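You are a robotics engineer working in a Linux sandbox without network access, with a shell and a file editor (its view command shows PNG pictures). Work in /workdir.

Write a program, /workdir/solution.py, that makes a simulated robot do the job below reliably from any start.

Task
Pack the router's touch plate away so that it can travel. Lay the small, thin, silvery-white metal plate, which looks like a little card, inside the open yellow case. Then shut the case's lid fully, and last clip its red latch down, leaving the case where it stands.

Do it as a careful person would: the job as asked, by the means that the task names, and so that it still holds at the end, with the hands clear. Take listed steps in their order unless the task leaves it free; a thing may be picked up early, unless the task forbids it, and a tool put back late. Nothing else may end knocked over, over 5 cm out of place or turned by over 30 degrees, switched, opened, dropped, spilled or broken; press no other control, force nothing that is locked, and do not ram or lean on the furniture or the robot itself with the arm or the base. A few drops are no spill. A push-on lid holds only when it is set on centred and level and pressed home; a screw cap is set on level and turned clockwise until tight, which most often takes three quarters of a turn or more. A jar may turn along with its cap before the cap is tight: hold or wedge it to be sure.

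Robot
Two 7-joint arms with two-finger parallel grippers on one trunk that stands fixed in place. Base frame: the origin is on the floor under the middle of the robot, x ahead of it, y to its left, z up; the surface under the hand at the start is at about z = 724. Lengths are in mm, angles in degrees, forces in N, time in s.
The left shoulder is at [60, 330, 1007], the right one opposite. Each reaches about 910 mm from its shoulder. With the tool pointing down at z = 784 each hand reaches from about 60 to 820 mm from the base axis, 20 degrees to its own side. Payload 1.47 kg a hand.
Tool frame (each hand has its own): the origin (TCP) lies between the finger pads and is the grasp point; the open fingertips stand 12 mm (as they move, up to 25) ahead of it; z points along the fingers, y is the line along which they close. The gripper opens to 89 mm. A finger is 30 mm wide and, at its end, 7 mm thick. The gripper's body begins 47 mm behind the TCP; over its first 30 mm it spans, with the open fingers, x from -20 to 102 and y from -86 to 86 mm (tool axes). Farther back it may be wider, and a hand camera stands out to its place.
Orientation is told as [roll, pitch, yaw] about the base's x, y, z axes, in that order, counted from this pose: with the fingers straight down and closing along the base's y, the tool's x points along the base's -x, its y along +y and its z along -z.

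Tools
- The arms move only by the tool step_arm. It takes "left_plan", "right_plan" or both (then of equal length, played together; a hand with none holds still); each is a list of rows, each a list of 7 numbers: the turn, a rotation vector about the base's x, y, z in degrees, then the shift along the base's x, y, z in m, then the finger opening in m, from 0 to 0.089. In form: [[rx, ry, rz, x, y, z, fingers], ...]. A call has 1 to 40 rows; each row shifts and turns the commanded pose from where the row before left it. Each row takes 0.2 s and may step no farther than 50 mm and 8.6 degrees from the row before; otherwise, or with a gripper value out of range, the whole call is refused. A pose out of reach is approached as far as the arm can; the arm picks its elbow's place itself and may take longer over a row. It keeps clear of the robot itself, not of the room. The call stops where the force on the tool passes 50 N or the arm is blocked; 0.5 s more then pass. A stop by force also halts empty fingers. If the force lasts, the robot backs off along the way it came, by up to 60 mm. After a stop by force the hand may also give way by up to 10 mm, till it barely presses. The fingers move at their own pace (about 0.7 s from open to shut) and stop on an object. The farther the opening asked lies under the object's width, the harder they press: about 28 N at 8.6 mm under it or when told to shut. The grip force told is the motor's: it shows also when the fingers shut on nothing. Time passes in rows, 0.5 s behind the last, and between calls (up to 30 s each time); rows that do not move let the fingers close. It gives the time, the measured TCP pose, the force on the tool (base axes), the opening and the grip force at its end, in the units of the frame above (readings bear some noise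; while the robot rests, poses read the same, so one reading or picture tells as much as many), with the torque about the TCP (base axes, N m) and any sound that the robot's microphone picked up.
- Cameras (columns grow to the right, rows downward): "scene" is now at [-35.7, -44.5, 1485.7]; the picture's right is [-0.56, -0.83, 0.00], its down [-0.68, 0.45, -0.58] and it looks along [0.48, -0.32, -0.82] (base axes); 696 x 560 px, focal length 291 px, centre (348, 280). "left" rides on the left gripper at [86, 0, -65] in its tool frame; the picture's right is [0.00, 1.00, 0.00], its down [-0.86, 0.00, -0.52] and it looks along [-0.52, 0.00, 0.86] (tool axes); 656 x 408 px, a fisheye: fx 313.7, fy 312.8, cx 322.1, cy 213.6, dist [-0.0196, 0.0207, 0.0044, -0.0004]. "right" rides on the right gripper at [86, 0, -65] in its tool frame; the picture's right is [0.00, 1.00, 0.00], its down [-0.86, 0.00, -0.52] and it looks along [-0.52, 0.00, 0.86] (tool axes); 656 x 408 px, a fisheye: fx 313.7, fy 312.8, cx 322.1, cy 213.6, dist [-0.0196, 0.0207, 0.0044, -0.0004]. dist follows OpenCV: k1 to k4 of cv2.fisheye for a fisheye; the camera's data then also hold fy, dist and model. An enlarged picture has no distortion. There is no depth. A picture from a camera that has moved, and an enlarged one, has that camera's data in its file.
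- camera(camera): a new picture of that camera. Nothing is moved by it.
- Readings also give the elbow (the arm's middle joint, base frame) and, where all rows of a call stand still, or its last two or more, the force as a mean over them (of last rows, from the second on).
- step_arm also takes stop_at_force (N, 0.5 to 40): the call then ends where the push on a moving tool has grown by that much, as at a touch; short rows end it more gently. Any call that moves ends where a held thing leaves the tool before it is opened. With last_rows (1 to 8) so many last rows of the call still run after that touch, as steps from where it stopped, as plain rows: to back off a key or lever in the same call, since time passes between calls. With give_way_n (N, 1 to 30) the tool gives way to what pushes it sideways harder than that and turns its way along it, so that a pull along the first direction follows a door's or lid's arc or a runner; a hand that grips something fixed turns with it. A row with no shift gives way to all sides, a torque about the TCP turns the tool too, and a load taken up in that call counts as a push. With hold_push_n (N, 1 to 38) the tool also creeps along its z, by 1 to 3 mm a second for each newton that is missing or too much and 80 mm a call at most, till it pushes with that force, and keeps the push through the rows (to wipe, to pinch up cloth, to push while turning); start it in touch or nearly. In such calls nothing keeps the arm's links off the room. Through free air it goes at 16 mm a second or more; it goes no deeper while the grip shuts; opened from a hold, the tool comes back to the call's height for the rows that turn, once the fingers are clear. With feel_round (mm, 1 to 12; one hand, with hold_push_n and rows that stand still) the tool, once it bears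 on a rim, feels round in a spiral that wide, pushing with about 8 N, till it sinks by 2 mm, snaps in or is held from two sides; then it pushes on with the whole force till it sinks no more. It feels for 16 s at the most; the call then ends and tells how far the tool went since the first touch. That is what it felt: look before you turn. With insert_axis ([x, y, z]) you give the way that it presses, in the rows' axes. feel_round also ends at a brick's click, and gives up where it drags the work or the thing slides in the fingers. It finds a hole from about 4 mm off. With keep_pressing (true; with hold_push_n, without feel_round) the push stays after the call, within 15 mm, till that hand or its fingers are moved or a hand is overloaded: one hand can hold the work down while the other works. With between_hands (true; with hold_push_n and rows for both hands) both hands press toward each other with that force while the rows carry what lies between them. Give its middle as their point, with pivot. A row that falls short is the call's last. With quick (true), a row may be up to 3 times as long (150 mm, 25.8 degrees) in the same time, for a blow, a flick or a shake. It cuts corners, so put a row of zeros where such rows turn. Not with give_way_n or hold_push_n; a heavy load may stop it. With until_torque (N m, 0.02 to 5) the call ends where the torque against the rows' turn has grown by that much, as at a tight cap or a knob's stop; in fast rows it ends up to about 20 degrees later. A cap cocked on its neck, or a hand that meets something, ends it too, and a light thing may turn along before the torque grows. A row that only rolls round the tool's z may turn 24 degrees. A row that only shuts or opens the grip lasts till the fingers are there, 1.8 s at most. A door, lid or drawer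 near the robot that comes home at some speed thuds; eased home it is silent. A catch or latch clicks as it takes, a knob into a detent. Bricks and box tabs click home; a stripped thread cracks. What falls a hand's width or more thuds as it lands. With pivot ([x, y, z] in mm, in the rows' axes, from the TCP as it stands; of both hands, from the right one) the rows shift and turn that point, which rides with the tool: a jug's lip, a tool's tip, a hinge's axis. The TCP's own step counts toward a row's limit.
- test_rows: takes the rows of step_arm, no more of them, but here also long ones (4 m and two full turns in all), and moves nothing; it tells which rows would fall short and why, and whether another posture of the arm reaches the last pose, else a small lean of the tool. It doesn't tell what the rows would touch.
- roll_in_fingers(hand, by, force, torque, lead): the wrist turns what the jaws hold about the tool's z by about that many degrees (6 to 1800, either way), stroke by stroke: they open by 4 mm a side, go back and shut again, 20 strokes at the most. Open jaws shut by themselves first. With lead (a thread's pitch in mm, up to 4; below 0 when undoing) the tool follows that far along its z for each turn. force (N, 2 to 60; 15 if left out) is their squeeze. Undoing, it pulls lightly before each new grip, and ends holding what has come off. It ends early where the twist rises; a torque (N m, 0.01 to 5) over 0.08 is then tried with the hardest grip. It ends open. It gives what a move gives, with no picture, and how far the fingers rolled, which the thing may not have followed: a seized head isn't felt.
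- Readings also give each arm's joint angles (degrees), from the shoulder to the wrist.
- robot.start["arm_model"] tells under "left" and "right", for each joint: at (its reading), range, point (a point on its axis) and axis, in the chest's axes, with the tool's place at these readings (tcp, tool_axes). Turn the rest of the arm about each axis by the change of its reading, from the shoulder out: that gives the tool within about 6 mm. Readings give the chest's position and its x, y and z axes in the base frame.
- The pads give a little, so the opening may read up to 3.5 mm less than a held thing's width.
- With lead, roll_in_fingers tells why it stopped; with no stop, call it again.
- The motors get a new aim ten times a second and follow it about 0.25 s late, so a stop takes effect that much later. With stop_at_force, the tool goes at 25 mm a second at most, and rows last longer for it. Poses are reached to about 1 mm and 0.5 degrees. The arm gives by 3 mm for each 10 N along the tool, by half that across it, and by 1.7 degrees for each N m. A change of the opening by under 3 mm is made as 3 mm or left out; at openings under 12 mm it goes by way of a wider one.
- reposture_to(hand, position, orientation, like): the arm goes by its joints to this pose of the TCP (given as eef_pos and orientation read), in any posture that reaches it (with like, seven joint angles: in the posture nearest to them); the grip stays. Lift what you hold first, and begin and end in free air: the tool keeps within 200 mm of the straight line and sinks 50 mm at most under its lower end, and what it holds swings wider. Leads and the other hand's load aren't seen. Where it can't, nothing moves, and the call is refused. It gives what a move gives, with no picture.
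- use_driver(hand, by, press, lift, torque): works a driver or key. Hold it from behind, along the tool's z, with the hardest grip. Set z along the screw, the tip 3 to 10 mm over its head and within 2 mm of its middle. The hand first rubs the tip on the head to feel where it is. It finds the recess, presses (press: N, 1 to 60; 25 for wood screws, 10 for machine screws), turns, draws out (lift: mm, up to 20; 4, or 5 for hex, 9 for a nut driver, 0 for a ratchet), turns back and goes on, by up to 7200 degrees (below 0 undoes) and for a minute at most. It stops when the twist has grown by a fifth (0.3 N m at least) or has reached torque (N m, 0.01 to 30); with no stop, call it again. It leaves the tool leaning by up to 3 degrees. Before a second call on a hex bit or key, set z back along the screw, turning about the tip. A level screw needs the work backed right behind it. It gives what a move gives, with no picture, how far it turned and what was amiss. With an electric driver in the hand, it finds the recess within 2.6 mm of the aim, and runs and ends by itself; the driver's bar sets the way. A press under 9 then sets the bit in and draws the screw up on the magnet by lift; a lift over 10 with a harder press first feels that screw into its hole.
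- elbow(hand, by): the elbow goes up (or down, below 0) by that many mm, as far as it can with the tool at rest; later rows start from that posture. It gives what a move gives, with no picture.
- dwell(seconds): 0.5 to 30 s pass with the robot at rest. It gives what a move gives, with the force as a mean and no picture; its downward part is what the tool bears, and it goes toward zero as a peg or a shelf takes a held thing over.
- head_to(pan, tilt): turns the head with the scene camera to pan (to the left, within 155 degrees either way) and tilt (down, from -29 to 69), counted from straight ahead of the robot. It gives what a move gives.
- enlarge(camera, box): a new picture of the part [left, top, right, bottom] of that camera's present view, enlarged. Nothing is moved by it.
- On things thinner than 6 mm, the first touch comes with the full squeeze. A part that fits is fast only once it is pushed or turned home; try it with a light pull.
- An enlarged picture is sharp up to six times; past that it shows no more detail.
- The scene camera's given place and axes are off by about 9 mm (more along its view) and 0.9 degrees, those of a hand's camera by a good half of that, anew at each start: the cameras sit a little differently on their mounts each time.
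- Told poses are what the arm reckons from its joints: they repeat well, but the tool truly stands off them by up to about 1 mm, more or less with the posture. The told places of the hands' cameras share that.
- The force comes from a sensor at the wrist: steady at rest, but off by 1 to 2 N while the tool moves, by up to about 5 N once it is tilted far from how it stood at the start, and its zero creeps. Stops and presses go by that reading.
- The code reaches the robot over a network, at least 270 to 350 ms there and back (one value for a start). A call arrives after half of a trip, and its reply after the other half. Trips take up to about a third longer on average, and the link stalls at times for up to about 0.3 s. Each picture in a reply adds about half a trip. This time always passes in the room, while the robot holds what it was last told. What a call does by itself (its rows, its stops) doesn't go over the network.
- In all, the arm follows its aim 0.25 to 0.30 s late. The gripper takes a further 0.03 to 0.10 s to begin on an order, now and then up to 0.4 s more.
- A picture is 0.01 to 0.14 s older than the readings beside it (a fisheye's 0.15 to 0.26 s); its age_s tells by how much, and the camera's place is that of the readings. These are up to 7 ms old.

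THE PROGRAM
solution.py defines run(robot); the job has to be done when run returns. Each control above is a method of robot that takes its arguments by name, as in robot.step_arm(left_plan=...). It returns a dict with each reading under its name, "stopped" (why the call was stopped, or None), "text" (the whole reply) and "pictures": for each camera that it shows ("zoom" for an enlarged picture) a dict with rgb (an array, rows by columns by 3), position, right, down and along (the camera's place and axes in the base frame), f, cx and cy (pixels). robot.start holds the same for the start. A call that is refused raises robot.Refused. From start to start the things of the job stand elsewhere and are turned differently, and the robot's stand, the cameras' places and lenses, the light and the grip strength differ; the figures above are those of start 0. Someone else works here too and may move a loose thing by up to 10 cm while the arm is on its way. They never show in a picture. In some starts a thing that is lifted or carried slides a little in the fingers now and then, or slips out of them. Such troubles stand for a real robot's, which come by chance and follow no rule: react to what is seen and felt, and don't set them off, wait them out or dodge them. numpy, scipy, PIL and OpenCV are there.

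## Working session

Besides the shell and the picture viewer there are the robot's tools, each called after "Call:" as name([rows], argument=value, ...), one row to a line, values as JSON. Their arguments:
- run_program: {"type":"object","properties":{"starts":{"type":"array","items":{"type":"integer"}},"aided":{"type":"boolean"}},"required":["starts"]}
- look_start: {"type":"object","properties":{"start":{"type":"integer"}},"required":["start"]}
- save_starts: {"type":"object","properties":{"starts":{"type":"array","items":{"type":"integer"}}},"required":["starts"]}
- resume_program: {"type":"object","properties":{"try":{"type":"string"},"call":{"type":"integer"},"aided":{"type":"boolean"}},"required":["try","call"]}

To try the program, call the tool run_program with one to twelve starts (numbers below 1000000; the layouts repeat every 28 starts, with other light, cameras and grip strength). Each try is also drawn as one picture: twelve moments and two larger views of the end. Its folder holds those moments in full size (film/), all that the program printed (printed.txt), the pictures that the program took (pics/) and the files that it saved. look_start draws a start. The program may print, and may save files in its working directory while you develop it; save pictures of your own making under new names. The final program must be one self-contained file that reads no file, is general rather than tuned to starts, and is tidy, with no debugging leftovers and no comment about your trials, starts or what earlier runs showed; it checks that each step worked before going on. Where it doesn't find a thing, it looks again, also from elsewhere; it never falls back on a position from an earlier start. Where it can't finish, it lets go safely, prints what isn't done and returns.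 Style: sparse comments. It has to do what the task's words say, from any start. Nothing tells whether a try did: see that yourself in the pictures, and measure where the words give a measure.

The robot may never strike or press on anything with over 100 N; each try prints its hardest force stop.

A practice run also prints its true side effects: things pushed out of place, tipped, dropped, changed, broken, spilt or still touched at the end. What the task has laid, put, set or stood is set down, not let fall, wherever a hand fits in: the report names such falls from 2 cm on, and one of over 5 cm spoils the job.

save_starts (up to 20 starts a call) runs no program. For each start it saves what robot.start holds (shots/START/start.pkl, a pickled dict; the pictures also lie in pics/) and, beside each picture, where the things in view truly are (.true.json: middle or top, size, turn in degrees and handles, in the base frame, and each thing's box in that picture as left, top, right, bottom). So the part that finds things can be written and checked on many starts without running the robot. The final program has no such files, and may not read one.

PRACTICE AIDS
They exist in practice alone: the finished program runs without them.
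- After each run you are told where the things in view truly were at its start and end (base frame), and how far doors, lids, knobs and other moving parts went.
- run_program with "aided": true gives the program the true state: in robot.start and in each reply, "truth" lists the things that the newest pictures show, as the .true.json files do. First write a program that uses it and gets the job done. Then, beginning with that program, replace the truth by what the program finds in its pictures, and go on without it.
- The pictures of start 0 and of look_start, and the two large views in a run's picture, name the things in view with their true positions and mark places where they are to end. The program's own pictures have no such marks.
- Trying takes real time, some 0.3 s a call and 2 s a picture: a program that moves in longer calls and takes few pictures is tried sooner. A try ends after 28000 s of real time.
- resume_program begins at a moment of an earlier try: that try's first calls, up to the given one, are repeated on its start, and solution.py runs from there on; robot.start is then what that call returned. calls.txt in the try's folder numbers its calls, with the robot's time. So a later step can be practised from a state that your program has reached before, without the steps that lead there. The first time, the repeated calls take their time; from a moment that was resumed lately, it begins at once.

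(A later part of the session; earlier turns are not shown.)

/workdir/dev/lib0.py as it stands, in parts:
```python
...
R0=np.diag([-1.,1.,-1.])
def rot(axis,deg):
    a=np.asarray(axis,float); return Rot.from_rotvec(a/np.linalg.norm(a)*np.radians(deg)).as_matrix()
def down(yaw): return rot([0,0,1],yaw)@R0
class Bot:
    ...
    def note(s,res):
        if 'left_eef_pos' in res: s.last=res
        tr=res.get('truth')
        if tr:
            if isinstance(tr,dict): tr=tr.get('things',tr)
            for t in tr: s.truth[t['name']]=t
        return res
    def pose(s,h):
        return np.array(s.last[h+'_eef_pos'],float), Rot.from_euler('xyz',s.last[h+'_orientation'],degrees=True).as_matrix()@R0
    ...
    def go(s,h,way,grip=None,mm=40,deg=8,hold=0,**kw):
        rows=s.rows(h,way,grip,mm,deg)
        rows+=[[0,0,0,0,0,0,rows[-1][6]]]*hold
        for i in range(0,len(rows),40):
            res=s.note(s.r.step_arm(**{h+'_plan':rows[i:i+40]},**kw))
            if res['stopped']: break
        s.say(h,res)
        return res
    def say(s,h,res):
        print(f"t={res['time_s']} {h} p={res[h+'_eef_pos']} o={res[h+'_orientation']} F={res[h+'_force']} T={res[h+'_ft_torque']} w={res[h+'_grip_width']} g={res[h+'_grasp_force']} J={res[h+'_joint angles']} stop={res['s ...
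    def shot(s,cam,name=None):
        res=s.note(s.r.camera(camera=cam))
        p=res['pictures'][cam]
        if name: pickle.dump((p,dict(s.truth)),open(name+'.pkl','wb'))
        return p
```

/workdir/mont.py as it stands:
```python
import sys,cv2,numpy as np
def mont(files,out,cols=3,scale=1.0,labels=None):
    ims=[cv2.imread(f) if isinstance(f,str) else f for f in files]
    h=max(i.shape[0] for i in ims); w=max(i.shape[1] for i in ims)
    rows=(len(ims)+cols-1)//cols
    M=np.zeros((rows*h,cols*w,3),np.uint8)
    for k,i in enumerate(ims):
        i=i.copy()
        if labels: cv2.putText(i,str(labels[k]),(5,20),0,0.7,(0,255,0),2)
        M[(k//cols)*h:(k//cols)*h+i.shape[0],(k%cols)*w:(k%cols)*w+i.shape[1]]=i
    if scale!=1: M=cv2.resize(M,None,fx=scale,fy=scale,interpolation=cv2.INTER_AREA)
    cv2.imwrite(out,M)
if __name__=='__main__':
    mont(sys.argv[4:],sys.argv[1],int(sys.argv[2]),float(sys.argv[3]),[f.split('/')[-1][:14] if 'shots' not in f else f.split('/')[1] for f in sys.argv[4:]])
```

```bash
cd /workdir && ls runs/003_start0 runs/003_start0/*/ && cut -c1-700 runs/003_start0/printed.txt | tail -n +2 | grep -v elbow | grep -v '^chest\|^right_\|^head'; cat runs/003_start0/calls.txt | head -20 | cut -c1-200
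```

```text
runs/003_start0:
c1.pkl
c2.pkl
c3.pkl
c4.pkl
c5.pkl
calls.txt
film
film.png
p1.pkl
p2.pkl
p3.pkl
p4.pkl
pics
printed.txt
solution.py

runs/003_start0/film/:
00_0s.png
01_5s.png
02_11s.png
03_17s.png
04_23s.png
05_30s.png
06_30s.png
07_37s.png
08_44s.png
09_51s.png
10_56s.png
11_57s.png

runs/003_start0/pics/:
000_left.json
000_left.png
000_right.json
000_right.png
000_scene.json
000_scene.png
003_left.json
003_left.png
006_left.json
006_left.png
008_left.json
008_left.png
030_left.json
030_left.png
034_right.json
034_right.png
036_right.json
036_right.png
038_right.json
038_right.png
041_right.json
041_right.png
043_right.json
043_right.png
045_zoom.json
045_zoom.png
t=1.1 right p=[350.4, -399.9, 1149.5] o=[0.1, 0.1, 0.0] F=[0.0, 0.2, 0.2] T=[-0.02, 0.01, 0.0] w=88.9 g=0.1 J=[-67.8, -41.3, 31.3, 114.6, 20.6, 101.7, 141.0] stop=None []
time_s: 1.1
left_eef_pos: [385.6, -68.0, 1133.1]
left_orientation: [0.0, 0.0, 0.0]
left_force: [0.0, -0.1, -0.1]
left_ft_torque: [0.02, 0.0, 0.0]
left_grip_width: 88.9
left_grasp_force: 0.0
left_joint angles: [45.5, 9.5, 6.0, 78.1, -1.0, 92.6, -128.6]
right joints allow a turn about the tool's z of: [60.0, -360.0]
t=3.2 left p=[392.2, -33.3, 950.1] o=[0.0, -0.2, 38.1] F=[0.1, -0.3, 0.0] T=[0.04, 0.01, 0.0] w=88.9 g=0.1 J=[43.5, 5.2, 4.2, 113.7, -0.6, 61.1, -93.9] stop=None []
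t=5.2 left p=[392.1, -34.6, 850.6] o=[0.2, 0.3, 38.0] F=[0.1, 0.3, 0.6] T=[-0.05, 0.01, 0.0] w=88.9 g=0.0 J=[42.8, 13.3, 4.9, 120.8, -1.1, 46.1, -93.7] stop=None []
t=7.5 left p=[392.0, -33.7, 789.2] o=[0.0, -0.2, 38.0] F=[0.3, -0.1, 0.3] T=[0.02, 0.03, 0.01] w=44.8 g=0.0 J=[42.9, 20.1, 4.8, 123.3, -3.0, 36.7, -92.2] stop=None []
t=10.5 left p=[329.6, 59.8, 790.4] o=[-0.2, -0.1, -0.1] F=[-0.1, 0.1, -0.1] T=[-0.01, -0.03, 0.0] w=59.8 g=0.2 J=[34.2, 3.2, 10.7, 147.3, -1.0, 29.3, -134.4] stop=None []
t=12.0 left p=[330.3, 60.2, 755.3] o=[0.0, 0.3, -0.1] F=[-0.1, -0.1, 0.2] T=[0.01, -0.02, 0.0] w=59.8 g=0.1 J=[34.1, 9.8, 10.1, 147.2, -3.8, 23.4, -132.5] stop=None []
t=15.2 left p=[330.6, 59.9, 744.8] o=[0.0, 0.3, -0.1] F=[0.1, 0.2, 0.9] T=[-0.03, 0.02, 0.01] w=59.8 g=0.1 J=[38.0, 11.8, 6.4, 147.0, -3.0, 21.5, -133.1] stop=stopped in row 12 (left hand): the force on the tool changed by as much as was asked; the commanded pose now lies on the row's line, as far along as the tool got []
time_s: 15.2
left_eef_pos: [330.6, 59.9, 744.8]
left_orientation: [0.0, 0.3, -0.1]
left_force: [0.1, 0.2, 0.9]
left_ft_torque: [-0.03, 0.02, 0.01]
left_grip_width: 59.8
left_grasp_force: 0.1
left_joint angles: [38.0, 11.8, 6.4, 147.0, -3.0, 21.5, -133.1]
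left joints allow a turn about the tool's z of: [90.0, -360.0]
stopped in row 12 (left hand): the force on the tool changed by as much as was asked; the commanded pose now lies on the row's line, as far along as the tool got
t=16.6 left p=[330.6, 59.9, 744.8] o=[0.0, 0.3, -0.1] F=[0.4, 0.0, 1.0] T=[-0.02, 0.01, 0.0] w=59.8 g=0.0 J=[37.9, 11.8, 6.4, 147.0, -3.1, 21.5, -133.0] stop=None []
t=18.5 left p=[329.2, 59.8, 790.2] o=[-0.2, -0.1, -0.1] F=[0.2, 0.0, 0.1] T=[0.0, 0.04, 0.0] w=34.6 g=0.1 J=[37.2, 3.2, 7.8, 147.3, -0.7, 29.4, -134.5] stop=None []
t=20.0 left p=[330.1, 60.1, 754.8] o=[0.2, -0.1, 0.1] F=[0.2, 0.0, 0.0] T=[0.0, 0.02, 0.01] w=34.6 g=0.0 J=[37.2, 9.8, 7.3, 147.3, -3.7, 23.0, -132.0] stop=None []
t=22.6 left p=[330.5, 59.7, 748.6] o=[0.2, -0.1, 0.2] F=[0.2, 0.0, 0.0] T=[-0.01, 0.03, 0.0] w=34.6 g=0.2 J=[37.3, 11.1, 7.2, 147.2, -4.2, 21.9, -131.7] stop=stopped in row 9 (left hand): the force on the tool changed by as much as was asked; the commanded pose now lies on the row's line, as far along as the tool got []
time_s: 22.6
left_eef_pos: [330.5, 59.7, 748.6]
left_orientation: [0.2, -0.1, 0.2]
left_force: [0.2, 0.0, 0.0]
left_ft_torque: [-0.01, 0.03, 0.0]
left_grip_width: 34.6
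left_grasp_force: 0.2
left_joint angles: [37.3, 11.1, 7.2, 147.2, -4.2, 21.9, -131.7]
left joints allow a turn about the tool's z of: [90.0, -360.0]
stopped in row 9 (left hand): the force on the tool changed by as much as was asked; the commanded pose now lies on the row's line, as far along as the tool got
t=23.9 left p=[330.5, 59.7, 748.6] o=[0.2, -0.1, 0.2] F=[0.3, 0.1, 0.3] T=[-0.03, 0.04, 0.0] w=34.6 g=0.1 J=[37.3, 11.1, 7.2, 147.2, -4.2, 21.9, -131.6] stop=None []
t=25.8 left p=[329.6, 60.3, 789.7] o=[0.2, -0.1, 0.2] F=[0.3, 0.1, 0.0] T=[-0.02, 0.05, 0.0] w=24.8 g=0.0 J=[36.4, 3.4, 8.6, 147.1, -1.4, 29.6, -133.7] stop=None []
t=27.3 left p=[330.4, 60.6, 754.9] o=[-0.2, 0.2, -0.3] F=[0.0, -0.3, 0.0] T=[0.05, -0.01, 0.0] w=24.8 g=0.0 J=[36.1, 9.7, 8.3, 147.5, -2.8, 22.9, -133.5] stop=None []
t=29.7 left p=[330.5, 60.2, 748.9] o=[-0.2, 0.2, -0.3] F=[-0.1, 0.3, 0.6] T=[-0.06, -0.03, 0.0] w=24.8 g=0.0 J=[36.1, 11.0, 8.1, 147.3, -3.4, 21.9, -133.2] stop=stopped in row 8 (left hand): the force on the tool changed by as much as was asked; the commanded pose now lies on the row's line, as far along as the tool got []
time_s: 29.7
left_eef_pos: [330.5, 60.2, 748.9]
left_orientation: [-0.2, 0.2, -0.3]
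left_force: [-0.1, 0.3, 0.6]
left_ft_torque: [-0.06, -0.03, 0.0]
left_grip_width: 24.8
left_grasp_force: 0.0
left_joint angles: [36.1, 11.0, 8.1, 147.3, -3.4, 21.9, -133.2]
left joints allow a turn about the tool's z of: [90.0, -360.0]
stopped in row 8 (left hand): the force on the tool changed by as much as was asked; the commanded pose now lies on the row's line, as far along as the tool got
t=31.1 left p=[330.4, 60.2, 748.9] o=[-0.2, 0.2, -0.3] F=[-0.1, 0.3, 0.6] T=[-0.05, -0.01, 0.01] w=24.8 g=0.1 J=[36.1, 11.0, 8.1, 147.3, -3.3, 21.9, -133.2] stop=None []
t=33.0 left p=[330.1, 60.2, 790.2] o=[0.1, -0.2, 0.2] F=[0.1, -0.2, 0.0] T=[0.02, 0.01, 0.0] w=0.0 g=23.2 J=[35.7, 3.3, 9.2, 147.2, -1.5, 29.6, -133.7] stop=None []
t=34.5 left p=[329.6, 59.7, 755.1] o=[0.1, -0.2, 0.2] F=[0.0, 0.0, 0.2] T=[0.0, -0.01, 0.01] w=0.0 g=22.8 J=[35.8, 9.8, 8.7, 147.4, -4.3, 23.0, -131.5] stop=None []
t=37.0 left p=[329.6, 59.5, 748.5] o=[0.1, -0.1, 0.2] F=[0.2, -0.1, 0.3] T=[0.01, 0.02, 0.0] w=0.0 g=22.3 J=[35.8, 11.1, 8.5, 147.3, -4.9, 21.7, -131.0] stop=stopped in row 9 (left hand): the force on the tool changed by as much as was asked; the commanded pose now lies on the row's line, as far along as the tool got []
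time_s: 37.0
left_eef_pos: [329.6, 59.5, 748.5]
left_orientation: [0.1, -0.1, 0.2]
left_force: [0.2, -0.1, 0.3]
left_ft_torque: [0.01, 0.02, 0.0]
left_grip_width: 0.0
left_grasp_force: 22.3
left_joint angles: [35.8, 11.1, 8.5, 147.3, -4.9, 21.7, -131.0]
left joints allow a turn about the tool's z of: [90.0, -360.0]
stopped in row 9 (left hand): the force on the tool changed by as much as was asked; the commanded pose now lies on the row's line, as far along as the tool got
t=38.4 left p=[329.6, 59.5, 748.5] o=[0.1, -0.2, 0.2] F=[0.1, -0.1, 0.2] T=[0.01, 0.01, 0.01] w=0.0 g=22.6 J=[35.9, 11.1, 8.5, 147.3, -4.9, 21.7, -131.0] stop=None []
t=42.0 left p=[330.4, 200.6, 1099.4] o=[-0.2, 0.4, -0.3] F=[0.3, 0.2, -0.3] T=[-0.04, 0.04, 0.01] w=88.9 g=0.0 J=[29.2, -33.9, -2.7, 125.6, -1.1, 88.6, -153.2] stop=None []
t=44.2 right p=[356.5, -236.0, 1027.6] o=[-0.2, -0.1, -23.0] F=[-0.1, 0.4, 0.0] T=[-0.07, -0.02, 0.01] w=88.9 g=0.1 J=[-69.4, -72.8, 47.9, 131.6, 47.5, 106.3, 168.8] stop=None []
t=46.4 right p=[375.2, -244.5, 878.2] o=[0.2, 0.3, -23.0] F=[-0.1, 0.2, 0.1] T=[-0.03, 0.0, 0.01] w=88.9 g=0.0 J=[-68.6, -78.7, 68.9, 146.3, 66.3, 92.2, 165.5] stop=None []
t=48.2 right p=[371.1, -241.9, 899.7] o=[0.1, -10.4, -23.0] F=[0.0, 0.2, -0.2] T=[-0.01, 0.0, 0.0] w=88.9 g=0.0 J=[-59.0, -86.5, 64.6, 152.2, 67.7, 88.2, 169.3] stop=None []
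t=51.2 right p=[409.6, -214.8, 1058.1] o=[-0.1, -0.5, -51.0] F=[0.4, 0.3, 0.1] T=[-0.05, 0.06, 0.0] w=88.9 g=0.1 J=[-122.0, -103.8, 24.3, 112.3, 73.8, 154.9, 175.3] stop=None []
t=52.8 right p=[409.8, -214.8, 1058.4] o=[0.0, -0.2, -51.0] F=[-0.1, 0.1, 0.0] T=[-0.01, -0.02, 0.0] w=88.9 g=0.1 J=[-122.0, -103.5, 24.5, 112.2, 73.9, 155.0, 175.2] stop=None []
t=54.5 right p=[409.8, -214.8, 1058.4] o=[0.0, -0.2, -51.0] F=[-0.1, 0.1, -0.1] T=[-0.01, -0.01, 0.0] w=88.9 g=0.1 J=[-122.0, -103.5, 24.5, 112.2, 73.9, 155.0, 175.2] stop=None []
3.50 times; it has an f, cx and cy of its own {'position': array([ -35.7,  -44.6, 1485.7]), 'right': array([-0.5576, -0.8301,  0.    ]), 'down': array([-0.6768,  0.4546, -0.579 ]), 'along': array([ 0.4807, -0.3229, -0.8153]), 'f': 1018.6, 'cx': 393.5, 'cy': 350.0, 'age_s': 0.108} (560, 696, 3)
{'stopped': None, 'text': "right hand would fall short: row 1 (row 1: the arm would meet the robot's body; short by 632.0 mm and 0.0 degrees; no clear posture reaches the last pose from here)", 'right hand would fall short': "row 1 (row 1: the arm would meet the robot's body; short by 632.0 mm and 0.0 degrees; no clear posture reaches the last pose from here)", 'truth': [{'name': 'aluminium touch plate', 'centre': [392.0, -34.0, 725.0], 'size': [60.0, 25.0, 3.0], 'yaw': 38.0, 'tilt': 0, 'foot_top_z': [724.0, 727.0]}, {'name': 'yellow case', 'top': [394.0, -252.0, 728.0], 'size': [144.0, 114.0], 'yaw': 157.0}, {'name': 'tool case lid', 'centre': [512.0, -302.0, 853.0], 'handles': [[538.0, -31
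{'stopped': None, 'text': "right hand would fall short: row 1 (row 1: the arm would meet the robot's body; short by 100.0 mm and 0.0 degrees; another posture of the arm reaches the last pose)", 'right hand would fall short': "row 1 (row 1: the arm would meet the robot's body; short by 100.0 mm and 0.0 degrees; another posture of the arm reaches the last pose)", 'truth': [{'name': 'aluminium touch plate', 'centre': [392.0, -34.0, 725.0], 'size': [60.0, 25.0, 3.0], 'yaw': 38.0, 'tilt': 0, 'foot_top_z': [724.0, 727.0]}, {'name': 'yellow case', 'top': [394.0, -252.0, 728.0], 'size': [144.0, 114.0], 'yaw': 157.0}, {'name': 'tool case lid', 'centre': [512.0, -302.0, 853.0], 'handles': [[538.0, -31
{'stopped': None, 'text': 'every row is in reach', 'every row is in reach': '', 'truth': [{'name': 'aluminium touch plate', 'centre': [392.0, -34.0, 725.0], 'size': [60.0, 25.0, 3.0], 'yaw': 38.0, 'tilt': 0, 'foot_top_z': [724.0, 727.0]}, {'name': 'yellow case', 'top': [394.0, -252.0, 728.0], 'size': [144.0, 114.0], 'yaw': 157.0}, {'name': 'tool case lid', 'centre': [512.0, -302.0, 853.0], 'handles': [[538.0, -313.0, 846.0]], 'moves': 'turns', 'axis': [0.39, 0.92, 0.0], 'pivot': [465.0, -282.0, 787.0], 'now': 105.0, 'shut_open': [0.0, 105.0]}, {'name': 'red case latch', 'centre': [519.0, -304.0, 956.0], 'handles': [[521.0, -305.0, 973.0]], 'moves': 'turns', 'axis': [0.39, 0.92, 0.0], 'pivot'
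{'stopped': None, 'text': "right hand would fall short: row 1, 2 (row 1: the arm would meet the robot's body; short by 0.0 mm and 170.0 degrees; another posture of the arm reaches the last pose)", 'right hand would fall short': "row 1, 2 (row 1: the arm would meet the robot's body; short by 0.0 mm and 170.0 degrees; another posture of the arm reaches the last pose)", 'truth': [{'name': 'aluminium touch plate', 'centre': [392.0, -34.0, 725.0], 'size': [60.0, 25.0, 3.0], 'yaw': 38.0, 'tilt': 0, 'foot_top_z': [724.0, 727.0]}, {'name': 'yellow case', 'top': [394.0, -252.0, 728.0], 'size': [144.0, 114.0], 'yaw': 157.0}, {'name': 'tool case lid', 'centre': [512.0, -302.0, 853.0], 'handles': [[538.
1 1.1 s step_arm
2 3.2 s step_arm
3 3.5 s camera
4 5.2 s step_arm
5 5.5 s camera
6 7.5 s step_arm
7 7.9 s camera
8 10.5 s step_arm
9 12.0 s step_arm
10 15.2 s step_arm
11 16.6 s dwell
12 18.5 s step_arm
13 20.0 s step_arm
14 22.6 s step_arm
15 23.9 s dwell
16 25.8 s step_arm
17 27.3 s step_arm
18 29.7 s step_arm
19 31.1 s dwell
20 33.0 s step_arm
```

```bash
cd /workdir && R=runs/003_start0/pics; python3 mont.py tmp/b.png 3 1 $R/003_left.png $R/006_left.png $R/008_left.png $R/030_left.png $R/034_right.png $R/036_right.png $R/038_right.png $R/041_right.png $R/045_zoom.png
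```

```text
(no output)
```

View /workdir/tmp/b.png

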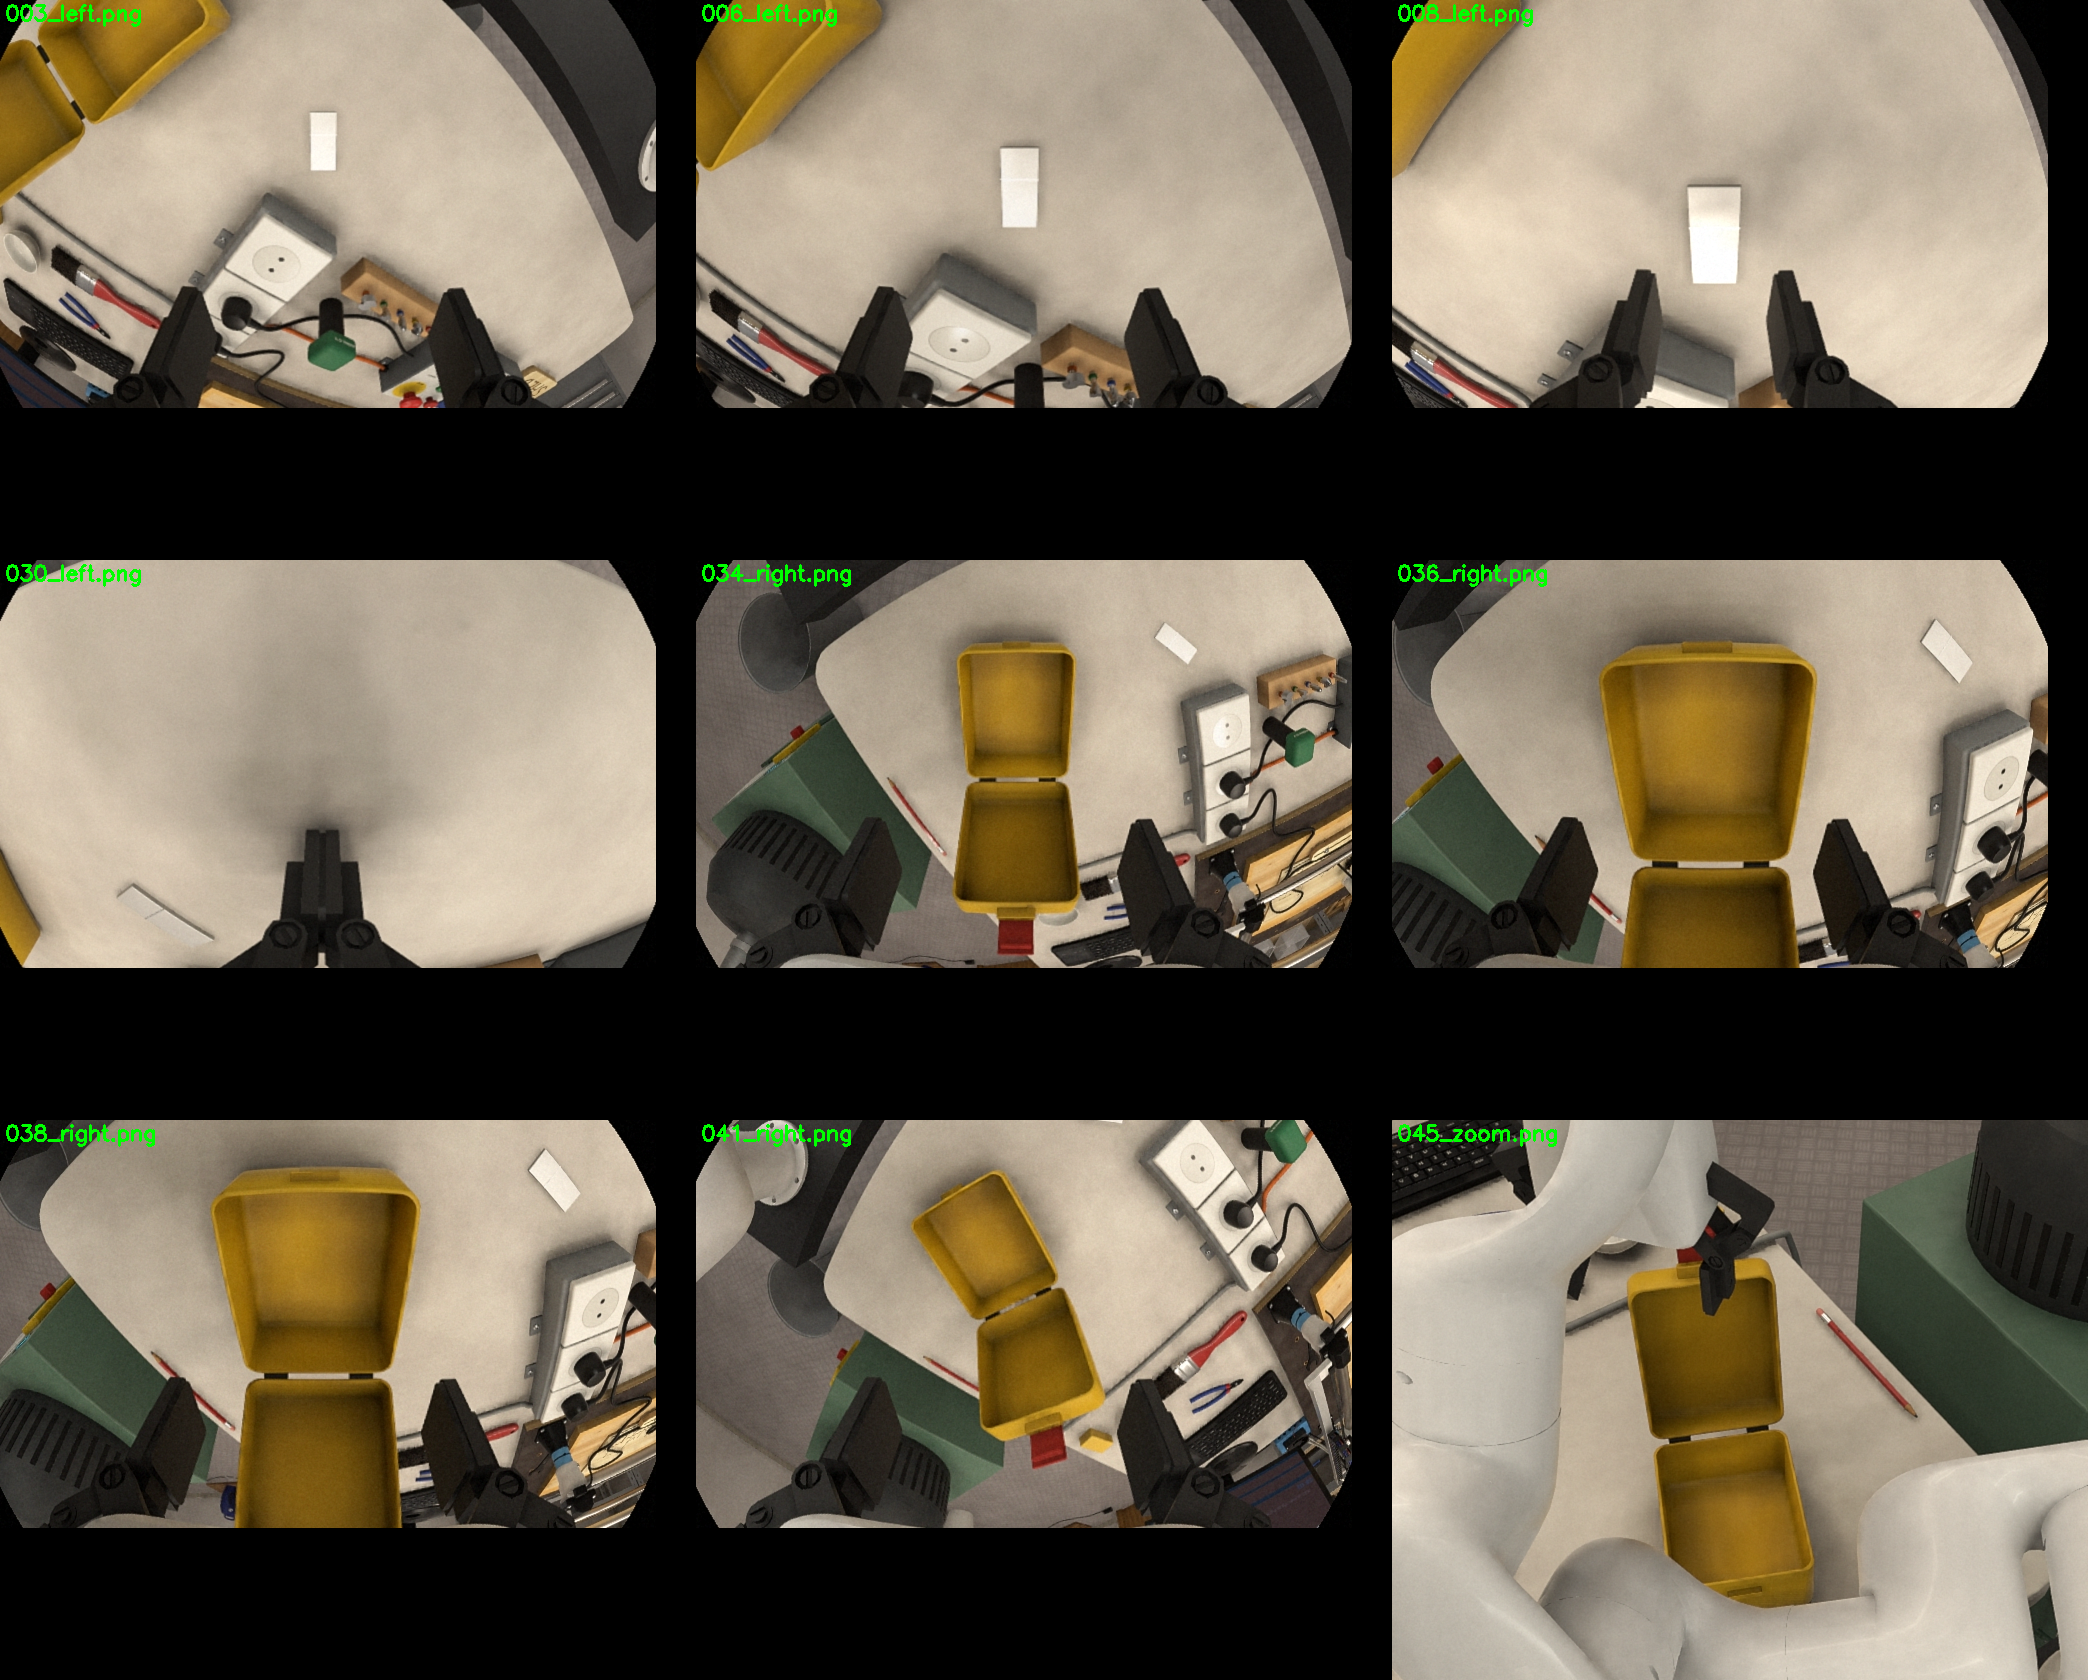

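View /workdir/runs/003_start0/film.png

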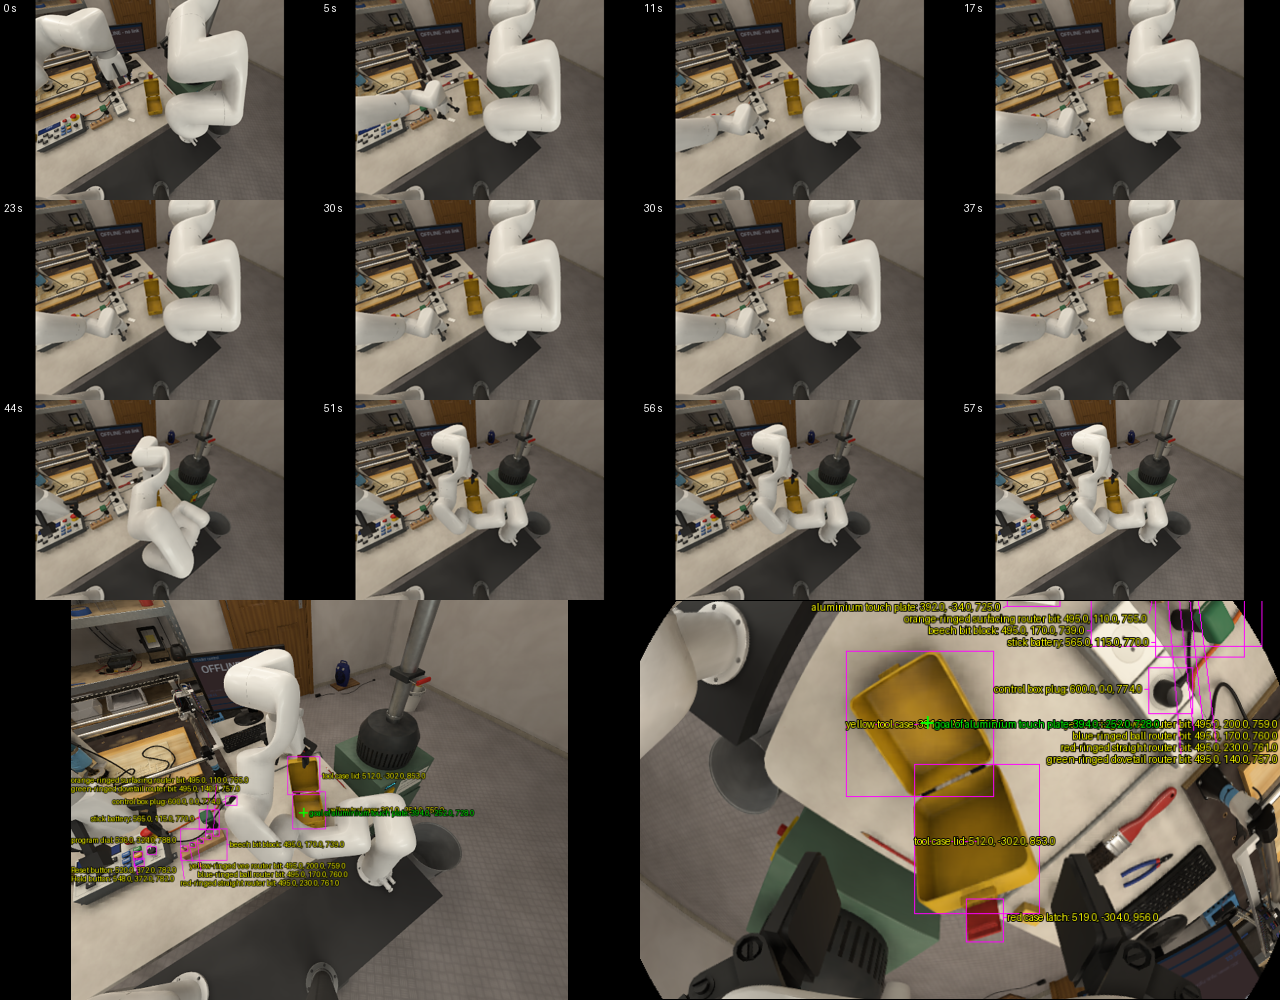

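```bash
cd /workdir && cat > dev/kin0.py <<'E'
class Arm:
    def __init__(s,start,h):
        m=start['arm_model'][h]
        A=np.array(start['chest axes'],float).T; o=np.array(start['chest position'],float)
        s.at=np.array(m['at']); s.lim=np.array(m['range'])
        s.pt=np.array(m['point'])@A.T+o; ax=np.array(m['axis'])@A.T; s.ax=ax/np.linalg.norm(ax,axis=1)[:,None]
        s.tcp=A@np.array(m['tcp'])+o; s.R=Rot.from_matrix(A@np.array(m['tool_axes']).T).as_matrix()
        s.side=1 if h=='left' else -1
    def fk(s,q):
        Rs=Rot.from_rotvec(s.ax*np.radians(q-s.at)[:,None]).as_matrix()
        R=np.eye(3); t=np.zeros(3); pts=[];axs=[]
        for i in range(7):
            pts.append(R@s.pt[i]+t); axs.append(R@s.ax[i])
            t=t+R@(s.pt[i]-Rs[i]@s.pt[i]); R=R@Rs[i]
        return R@s.tcp+t,R@s.R,np.array(pts),np.array(axs)
    def ik(s,p,R,q=None):
        if q is None:
            d=p-s.pt[0]; az=np.degrees(np.arctan2(d[1],d[0])); j1=-s.side*az
            x=R[:,0]; rel=(np.degrees(np.arctan2(x[1],x[0]))-az+180)%360-180
            q=np.array([j1,0,0,110,0,70,s.side*rel],float)
        q=np.array(q,float)
        for it in range(60):
            a,A,pts,axs=s.fk(q)
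            e=np.r_[(p-a)/300,Rot.from_matrix(R@A.T).as_rotvec()]
            J=np.vstack([np.cross(axs,a-pts).T/300,axs.T])
            Jp=J.T@np.linalg.inv(J@J.T+1e-3*np.eye(6))
            n=np.zeros(7); n[2]=-0.3*np.radians(q[2]) if it<45 else 0
            dq=Jp@e+(np.eye(7)-Jp@J)@n
            dq*=min(1,0.3/max(1e-9,abs(dq).max()))
            q=np.clip(q+np.degrees(dq),s.lim[:,0]+3,s.lim[:,1]-3)
            if abs(dq).max()<1e-4: break
        return q,np.linalg.norm(e)*300
def ori(R): return [float(x) for x in Rot.from_matrix(R@R0).as_euler('xyz',degrees=True)]
def repose(b,h,p,R):
    arm=Arm(b.r.start0 if hasattr(b.r,'start0') else b.r.start,h); q,e=arm.ik(np.array(p,float),R)
    print('repose',h,np.round(q),round(e,1))
    res=b.note(b.r.reposture_to(hand=h,position=[float(x) for x in p],orientation=ori(R),like=[float(x) for x in q]))
    b.say(h,res); return res
E
cat > dev/t1.py <<'E'
exec(open('dev/lib0.py').read()); exec(open('dev/kin0.py').read())
st=pickle.load(open('shots/0/start.pkl','rb'))
for h in('left','right'):
    a=Arm(st,h)
    p,R,pts,axs=a.fk(np.zeros(7)); print(h,p.round(1),R.round(2),pts.round(1),axs.round(2),sep='\n')
    for yaw in (0,90,180,-90):
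        print(yaw,a.ik(np.array([400,0,800.]),down(yaw))[0].round())
a=Arm(st,'right'); print(a.fk(np.array([-122.0, -103.5, 24.5, 112.2, 73.9, 155.0, 175.2]))[:2])
E
python3 dev/t1.py
```

```text
left
[ -41.1  330.1 1889.3]
[[-1. -0. -0.]
 [ 0. -1.  0.]
 [-0.  0.  1.]]
[[  60.   330.  1007. ]
 [  60.   330.  1007. ]
 [  60.   330.  1300. ]
 [ 112.5  330.  1300. ]
 [  35.   329.9 1642.5]
 [  35.   329.9 1642.5]
 [ -41.   330.1 1739.5]]
[[ 0.  0. -1.]
 [ 0.  1.  0.]
 [ 0. -0. -1.]
 [ 0.  1.  0.]
 [ 0.  0. -1.]
 [ 0.  1. -0.]
 [ 0. -0. -1.]]
0 [  44.   16.   -0.  127.    0.   37. -136.]
90 [ 44.  16.  -0. 127.   0.  37. -46.]
180 [ 44.  16.  -0. 127.   0.  37.  44.]
-90 [ 44.  16.  -0. 127.   0.  37. 134.]
right
[ -41.2 -330.  1889.3]
[[-1. -0. -0.]
 [ 0. -1. -0.]
 [-0. -0.  1.]]
[[  59.8 -330.  1007. ]
 [  59.8 -330.  1007. ]
 [  59.7 -330.  1300. ]
 [ 112.3 -330.1 1300. ]
 [  34.8 -330.  1642.5]
 [  34.8 -330.  1642.5]
 [ -41.2 -330.  1739.5]]
[[ 0.  0.  1.]
 [ 0.  1.  0.]
 [ 0. -0.  1.]
 [ 0.  1.  0.]
 [-0. -0.  1.]
 [ 0.  1.  0.]
 [-0. -0.  1.]]
0 [  44.   16.    0.  127.    0.   37. -136.]
90 [ 44.  16.   0. 127.   0.  37. 134.]
180 [ 44.  16.   0. 127.   0.  37.  44.]
-90 [ 44.  16.   0. 127.   0.  37. -46.]
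(array([ 409.72954495, -215.06914517, 1058.40273864]), array([[-0.62949747,  0.77699757,  0.0027788 ],
       [ 0.77699759,  0.62950219, -0.00131684],
       [-0.00277244,  0.00133017, -0.99999527]]))
```

```bash
cd /workdir && cat > dev/e2.py <<'E'
def run(robot):
    b=Bot(robot)
    T=b.truth
    C=np.array(T['yellow case']['top']); yaw=T['yellow case']['yaw']
    u=rot([0,0,1],yaw)@[1,0,0]; v=np.cross([0,0,1],u); Z=np.array([0,0,1.])
    P=np.array(T['aluminium touch plate']['centre']); py=T['aluminium touch plate']['yaw']+180
    repose(b,'left',[350,250,1100],down(180))
    repose(b,'right',[P[0],P[1],1050],down(py))
    b.go('right',[([P[0],P[1],800],down(py))],grip=40)
    b.shot('right','p1')
    b.go('right',[([P[0],P[1],756],down(py))],hold=1)
    b.go('right',[([P[0],P[1],740],down(py))],mm=1,stop_at_force=3)
    p,R=b.pose('right')
    b.go('right',[(p+Z*0.8,None)])
    r=b.go('right',[(p+Z*0.8,None)],grip=15,hold=2)
    b.shot('right','p2')
    b.go('right',[(p+Z*60,None)],mm=15)
    b.shot('right','p3'); print(T['aluminium touch plate'])
    b.go('right',[(p+Z*260,None),(C+u*15+Z*260,down(yaw-180+90))])
    b.shot('right','p4')
    b.go('right',[(C+u*15+Z*40,down(yaw-180+90))],mm=25)
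    b.go('right',[(C+u*15+Z*15,None)],mm=1,stop_at_force=3)
    p,R=b.pose('right')
    b.go('right',[(p+Z*0.8,None)])
    b.go('right',[(p+Z*0.8,None)],grip=36,hold=2)
    b.go('right',[(p+Z*120,None)],mm=25)
    b.shot('right','p5'); print(T['aluminium touch plate'])
    b.go('right',[(C+u*15+Z*320,None)],grip=0)
    repose(b,'left',C-u*60-v*200+Z*110,rot(u,70)@down(yaw+90))
    b.shot('left','s1')
E
cat dev/lib0.py dev/kin0.py dev/e2.py > solution.py
cat > show.sh <<'E'
#!/bin/bash
d=$(ls -d runs/* | tail -1); echo $d; cut -c1-${1:-330} $d/printed.txt; ls $d/pics | grep png | tr '\n' ' '
E
chmod +x show.sh
```

```text
(no output)
```

Call:
run_program(starts=[0], aided=true)

```text
start 0: the program crashed; ended at 0 s after 0 calls; force stops 0; side effects: none; picture: runs/004_start0/film.png
truly, at the start (base frame, mm): aluminium touch plate middle [392.0, -34.0, 725.0], turned 38.0 degrees; yellow case top [394.0, -252.0, 728.0], turned 157.0 degrees; tool case lid middle [512.0, -302.0, 853.0], turned to 105.0 degrees (shut 0.0, open 105.0); red case latch middle [519.0, -304.0, 956.0], turned to 80.0 degrees (shut 0.0, open 80.0); blast gate middle [447.0, -760.0, 1152.0], slid to 0.0 (shut 0.0, open 68.0); control box plug middle [600.0, 0.0, 774.0], turned 180.0 degrees; orange-ringed surfacing router bit middle [495.0, 110.0, 755.0], turned 180.0 degrees; yellow tool case middle [391.0, -251.0, 755.0], turned 157.0 degrees; green-ringed dovetail router bit middle [495.0, 140.0, 757.0], turned 180.0 degrees; stick battery middle [565.0, 115.0, 770.0], turned -90.0 degrees
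truly, at the end (base frame, mm): aluminium touch plate middle [392.0, -34.0, 725.0], turned 38.0 degrees; yellow case top [394.0, -252.0, 728.0], turned 157.0 degrees; tool case lid middle [512.0, -302.0, 853.0], turned to 105.0 degrees (shut 0.0, open 105.0); red case latch middle [519.0, -304.0, 956.0], turned to 80.0 degrees (shut 0.0, open 80.0); blast gate middle [447.0, -760.0, 1152.0], slid to 0.0 (shut 0.0, open 68.0); control box plug middle [600.0, 0.0, 774.0], turned 180.0 degrees; orange-ringed surfacing router bit middle [495.0, 110.0, 755.0], turned 180.0 degrees; yellow tool case middle [391.0, -251.0, 755.0], turned 157.0 degrees; green-ringed dovetail router bit middle [495.0, 140.0, 757.0], turned 180.0 degrees; stick battery middle [565.0, 115.0, 770.0], turned -90.0 degrees
truly, parts that move: tool case lid turns from 0 (shut) to 105 (open) degrees: 105 at the start, 105 to 105 on the way, 105 at the end; red case latch turns from 0 (shut) to 80 (open) degrees: 80 at the start, 80 to 80 on the way, 80 at the end; blast gate slides from 0 (shut) to 68 (open) mm: 0 at the start, 0 to 0 on the way, 0 at the end
Traceback (most recent call last):
  File "solution.py", line 91, in run
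    repose(b,'left',[350,250,1100],down(180))
    ~~~~~~^^^^^^^^^^^^^^^^^^^^^^^^^^^^^^^^^^^
  File "solution.py", line 81, in repose
    arm=Arm(b.r.start0 if hasattr(b.r,'start0') else b.r.start,h); q,e=arm.ik(np.array(p,float),R)
  File "solution.py", line 49, in __init__
    m=start['arm_model'][h]
      ~~~~~^^^^^^^^^^^^^
TypeError: 'function' object is not subscriptable
```

```bash
cd /workdir && sed -i "s/Arm(b.r.start0 if hasattr(b.r,'start0') else b.r.start,h)/Arm(b.r.start,h)/" dev/kin0.py && cat dev/lib0.py dev/kin0.py dev/e2.py > solution.py
```

```text
(no output)
```

Call:
run_program(starts=[0], aided=true)

```text
start 0: the program ran to its end; ended at 44 s after 22 calls; force stops 0; side effects: none; picture: runs/005_start0/film.png
truly, at the start (base frame, mm): aluminium touch plate middle [392.0, -34.0, 725.0], turned 38.0 degrees; yellow case top [394.0, -252.0, 728.0], turned 157.0 degrees; tool case lid middle [512.0, -302.0, 853.0], turned to 105.0 degrees (shut 0.0, open 105.0); red case latch middle [519.0, -304.0, 956.0], turned to 80.0 degrees (shut 0.0, open 80.0); blast gate middle [447.0, -760.0, 1152.0], slid to 0.0 (shut 0.0, open 68.0); control box plug middle [600.0, 0.0, 774.0], turned 180.0 degrees; orange-ringed surfacing router bit middle [495.0, 110.0, 755.0], turned 180.0 degrees; yellow tool case middle [391.0, -251.0, 755.0], turned 157.0 degrees; green-ringed dovetail router bit middle [495.0, 140.0, 757.0], turned 180.0 degrees; stick battery middle [565.0, 115.0, 770.0], turned -90.0 degrees
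truly, at the end (base frame, mm): aluminium touch plate middle [381.0, -246.0, 729.0], turned -113.0 degrees; yellow case top [394.0, -252.0, 728.0], turned 157.0 degrees; tool case lid middle [512.0, -302.0, 853.0], turned to 105.0 degrees (shut 0.0, open 105.0); red case latch middle [519.0, -304.0, 956.0], turned to 80.0 degrees (shut 0.0, open 80.0); control box plug middle [600.0, 0.0, 774.0], turned -180.0 degrees; router plug middle [686.0, 0.0, 774.0], turned 180.0 degrees; orange-ringed surfacing router bit middle [495.0, 110.0, 755.0], turned 180.0 degrees; stick battery middle [565.0, 115.0, 770.0], turned -90.0 degrees; yellow tool case middle [391.0, -251.0, 755.0], turned 157.0 degrees; green-ringed dovetail router bit middle [495.0, 140.0, 757.0], turned 180.0 degrees; control box cord middle [576.0, 156.0, 740.0]; blue-ringed ball router bit middle [495.0, 170.0, 760.0], turned 180.0 degrees; beech bit block middle [495.0, 170.0, 739.0], turned 180.0 degrees; oil brush middle [790.0, -175.0, 732.0], turned -90.0 degrees; yellow-ringed vee router bit middle [495.0, 200.0, 759.0], turned 180.0 degrees; red-ringed straight router bit middle [495.0, 230.0, 761.0], turned 180.0 degrees
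truly, parts that move: tool case lid turns from 0 (shut) to 105 (open) degrees: 105 at the start, 105 to 105 on the way, 105 at the end; red case latch turns from 0 (shut) to 80 (open) degrees: 80 at the start, 80 to 80 on the way, 80 at the end; blast gate slides from 0 (shut) to 68 (open) mm: 0 at the start, 0 to 0 on the way, 0 at the end; program dial turns from 0 (shut) to 180 (open) degrees: 0 at the start, 0 to 0 on the way, 0 at the end; Reset button slides from 0 (shut) to 3 (open) mm: -0 at the start, -0 to -0 on the way, -0 at the end; Probe button slides from 0 (shut) to 3 (open) mm: -0 at the start, -0 to -0 on the way, -0 at the end; Hold button slides from 0 (shut) to 3 (open) mm: -0 at the start, -0 to -0 on the way, -0 at the end; Park button slides from 0 (shut) to 3 (open) mm: -0 at the start, -0 to -0 on the way, -0 at the end
e tool changed by as much as was asked; the commanded pose now lies on the row's line, as far along as the tool got []
t=15.9 right p=[391.6, -33.6, 749.3] o=[0.1, 0.2, -141.7] F=[0.0, 0.2, 0.2] T=[-0.02, 0.01, 0.0] w=39.9 g=0.1 J=[42.3, 18.9, -0.4, 134.4, 0.0, 26.4, 3.6] stop=None []
t=17.7 right p=[391.6, -33.6, 749.3] o=[0.1, 0.2, -141.7] F=[0.0, 0.2, 0.2] T=[-0.01, 0.01, 0.01] w=24.8 g=25.6 J=[42.2, 19.0, -0.4, 134.4, 0.0, 26.5, 3.6] stop=None []
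t=19.9 right p=[392.6, -33.9, 808.6] o=[0.1, 0.3, -141.7] F=[-0.1, 0.1, -0.3] T=[-0.01, -0.01, 0.0] w=24.8 g=25.6 J=[41.9, 10.2, -0.2, 133.6, -0.2, 35.9, 3.6] stop=None []
{'name': 'aluminium touch plate', 'centre': [393.0, -34.0, 785.0], 'size': [60.0, 25.0, 3.0], 'yaw': 38.0, 'tilt': 0, 'foot_top_z': [783.0, 786.0]}
t=26.1 right p=[380.3, -246.1, 987.6] o=[-0.1, -0.2, 66.6] F=[-0.3, 0.2, -0.1] T=[-0.04, -0.03, 0.0] w=24.8 g=25.5 J=[10.9, -28.3, 3.2, 140.2, 1.8, 67.9, 126.4] stop=None []
t=29.5 right p=[380.4, -246.7, 767.2] o=[0.1, -0.1, 67.3] F=[-0.1, 0.3, 0.1] T=[-0.05, 0.0, 0.0] w=24.8 g=25.6 J=[10.6, -0.2, 4.0, 157.5, 0.3, 22.7, 127.0] stop=None []
t=33.6 right p=[381.4, -246.3, 753.5] o=[0.1, -0.1, 67.3] F=[0.0, 0.1, 0.3] T=[-0.02, -0.01, 0.02] w=24.8 g=25.2 J=[10.6, 3.1, 3.9, 157.3, -0.3, 19.6, 127.4] stop=stopped in row 16 (right hand): the force on the tool changed by as much as was asked; the commanded pose now lies on the row's line, as far along as the tool got []
t=34.6 right p=[381.3, -246.4, 754.3] o=[0.1, -0.1, 67.3] F=[-0.1, 0.2, -0.1] T=[-0.03, -0.01, 0.01] w=24.8 g=25.6 J=[10.6, 2.8, 3.9, 157.3, -0.2, 19.8, 127.4] stop=None []
t=36.3 right p=[381.3, -246.4, 754.3] o=[0.1, -0.1, 67.3] F=[-0.1, 0.4, 0.1] T=[-0.05, -0.02, 0.0] w=36.0 g=0.1 J=[10.6, 2.8, 3.9, 157.3, -0.2, 19.8, 127.4] stop=None []
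t=38.2 right p=[380.6, -246.2, 873.5] o=[0.0, -0.2, 67.3] F=[-0.1, 0.3, -0.1] T=[-0.04, -0.01, 0.0] w=36.0 g=0.1 J=[10.5, -19.1, 4.1, 152.8, 2.0, 46.2, 125.7] stop=None []
{'name': 'aluminium touch plate', 'centre': [381.0, -246.0, 729.0], 'size': [60.0, 25.0, 3.0], 'yaw': -113.0, 'tilt': 0, 'foot_top_z': [728.0, 731.0]}
t=40.6 right p=[379.8, -246.1, 1047.3] o=[0.1, -0.1, 67.3] F=[0.4, 0.0, -0.2] T=[0.0, 0.06, 0.0] w=0.0 g=22.4 J=[11.0, -29.1, 2.9, 130.9, 1.5, 78.2, 125.8] stop=None []
repose left [22. 47.  0. 90. 75. 76. 45.] 0.0
t=43.3 left p=[528.0, -92.2, 840.2] o=[-0.4, -69.5, -112.7] F=[0.7, 0.2, 3.0] T=[0.26, -0.22, -0.02] w=88.9 g=0.1 J=[22.5, 46.6, -0.4, 89.7, 75.2, 76.1, 45.6] stop=None []
```

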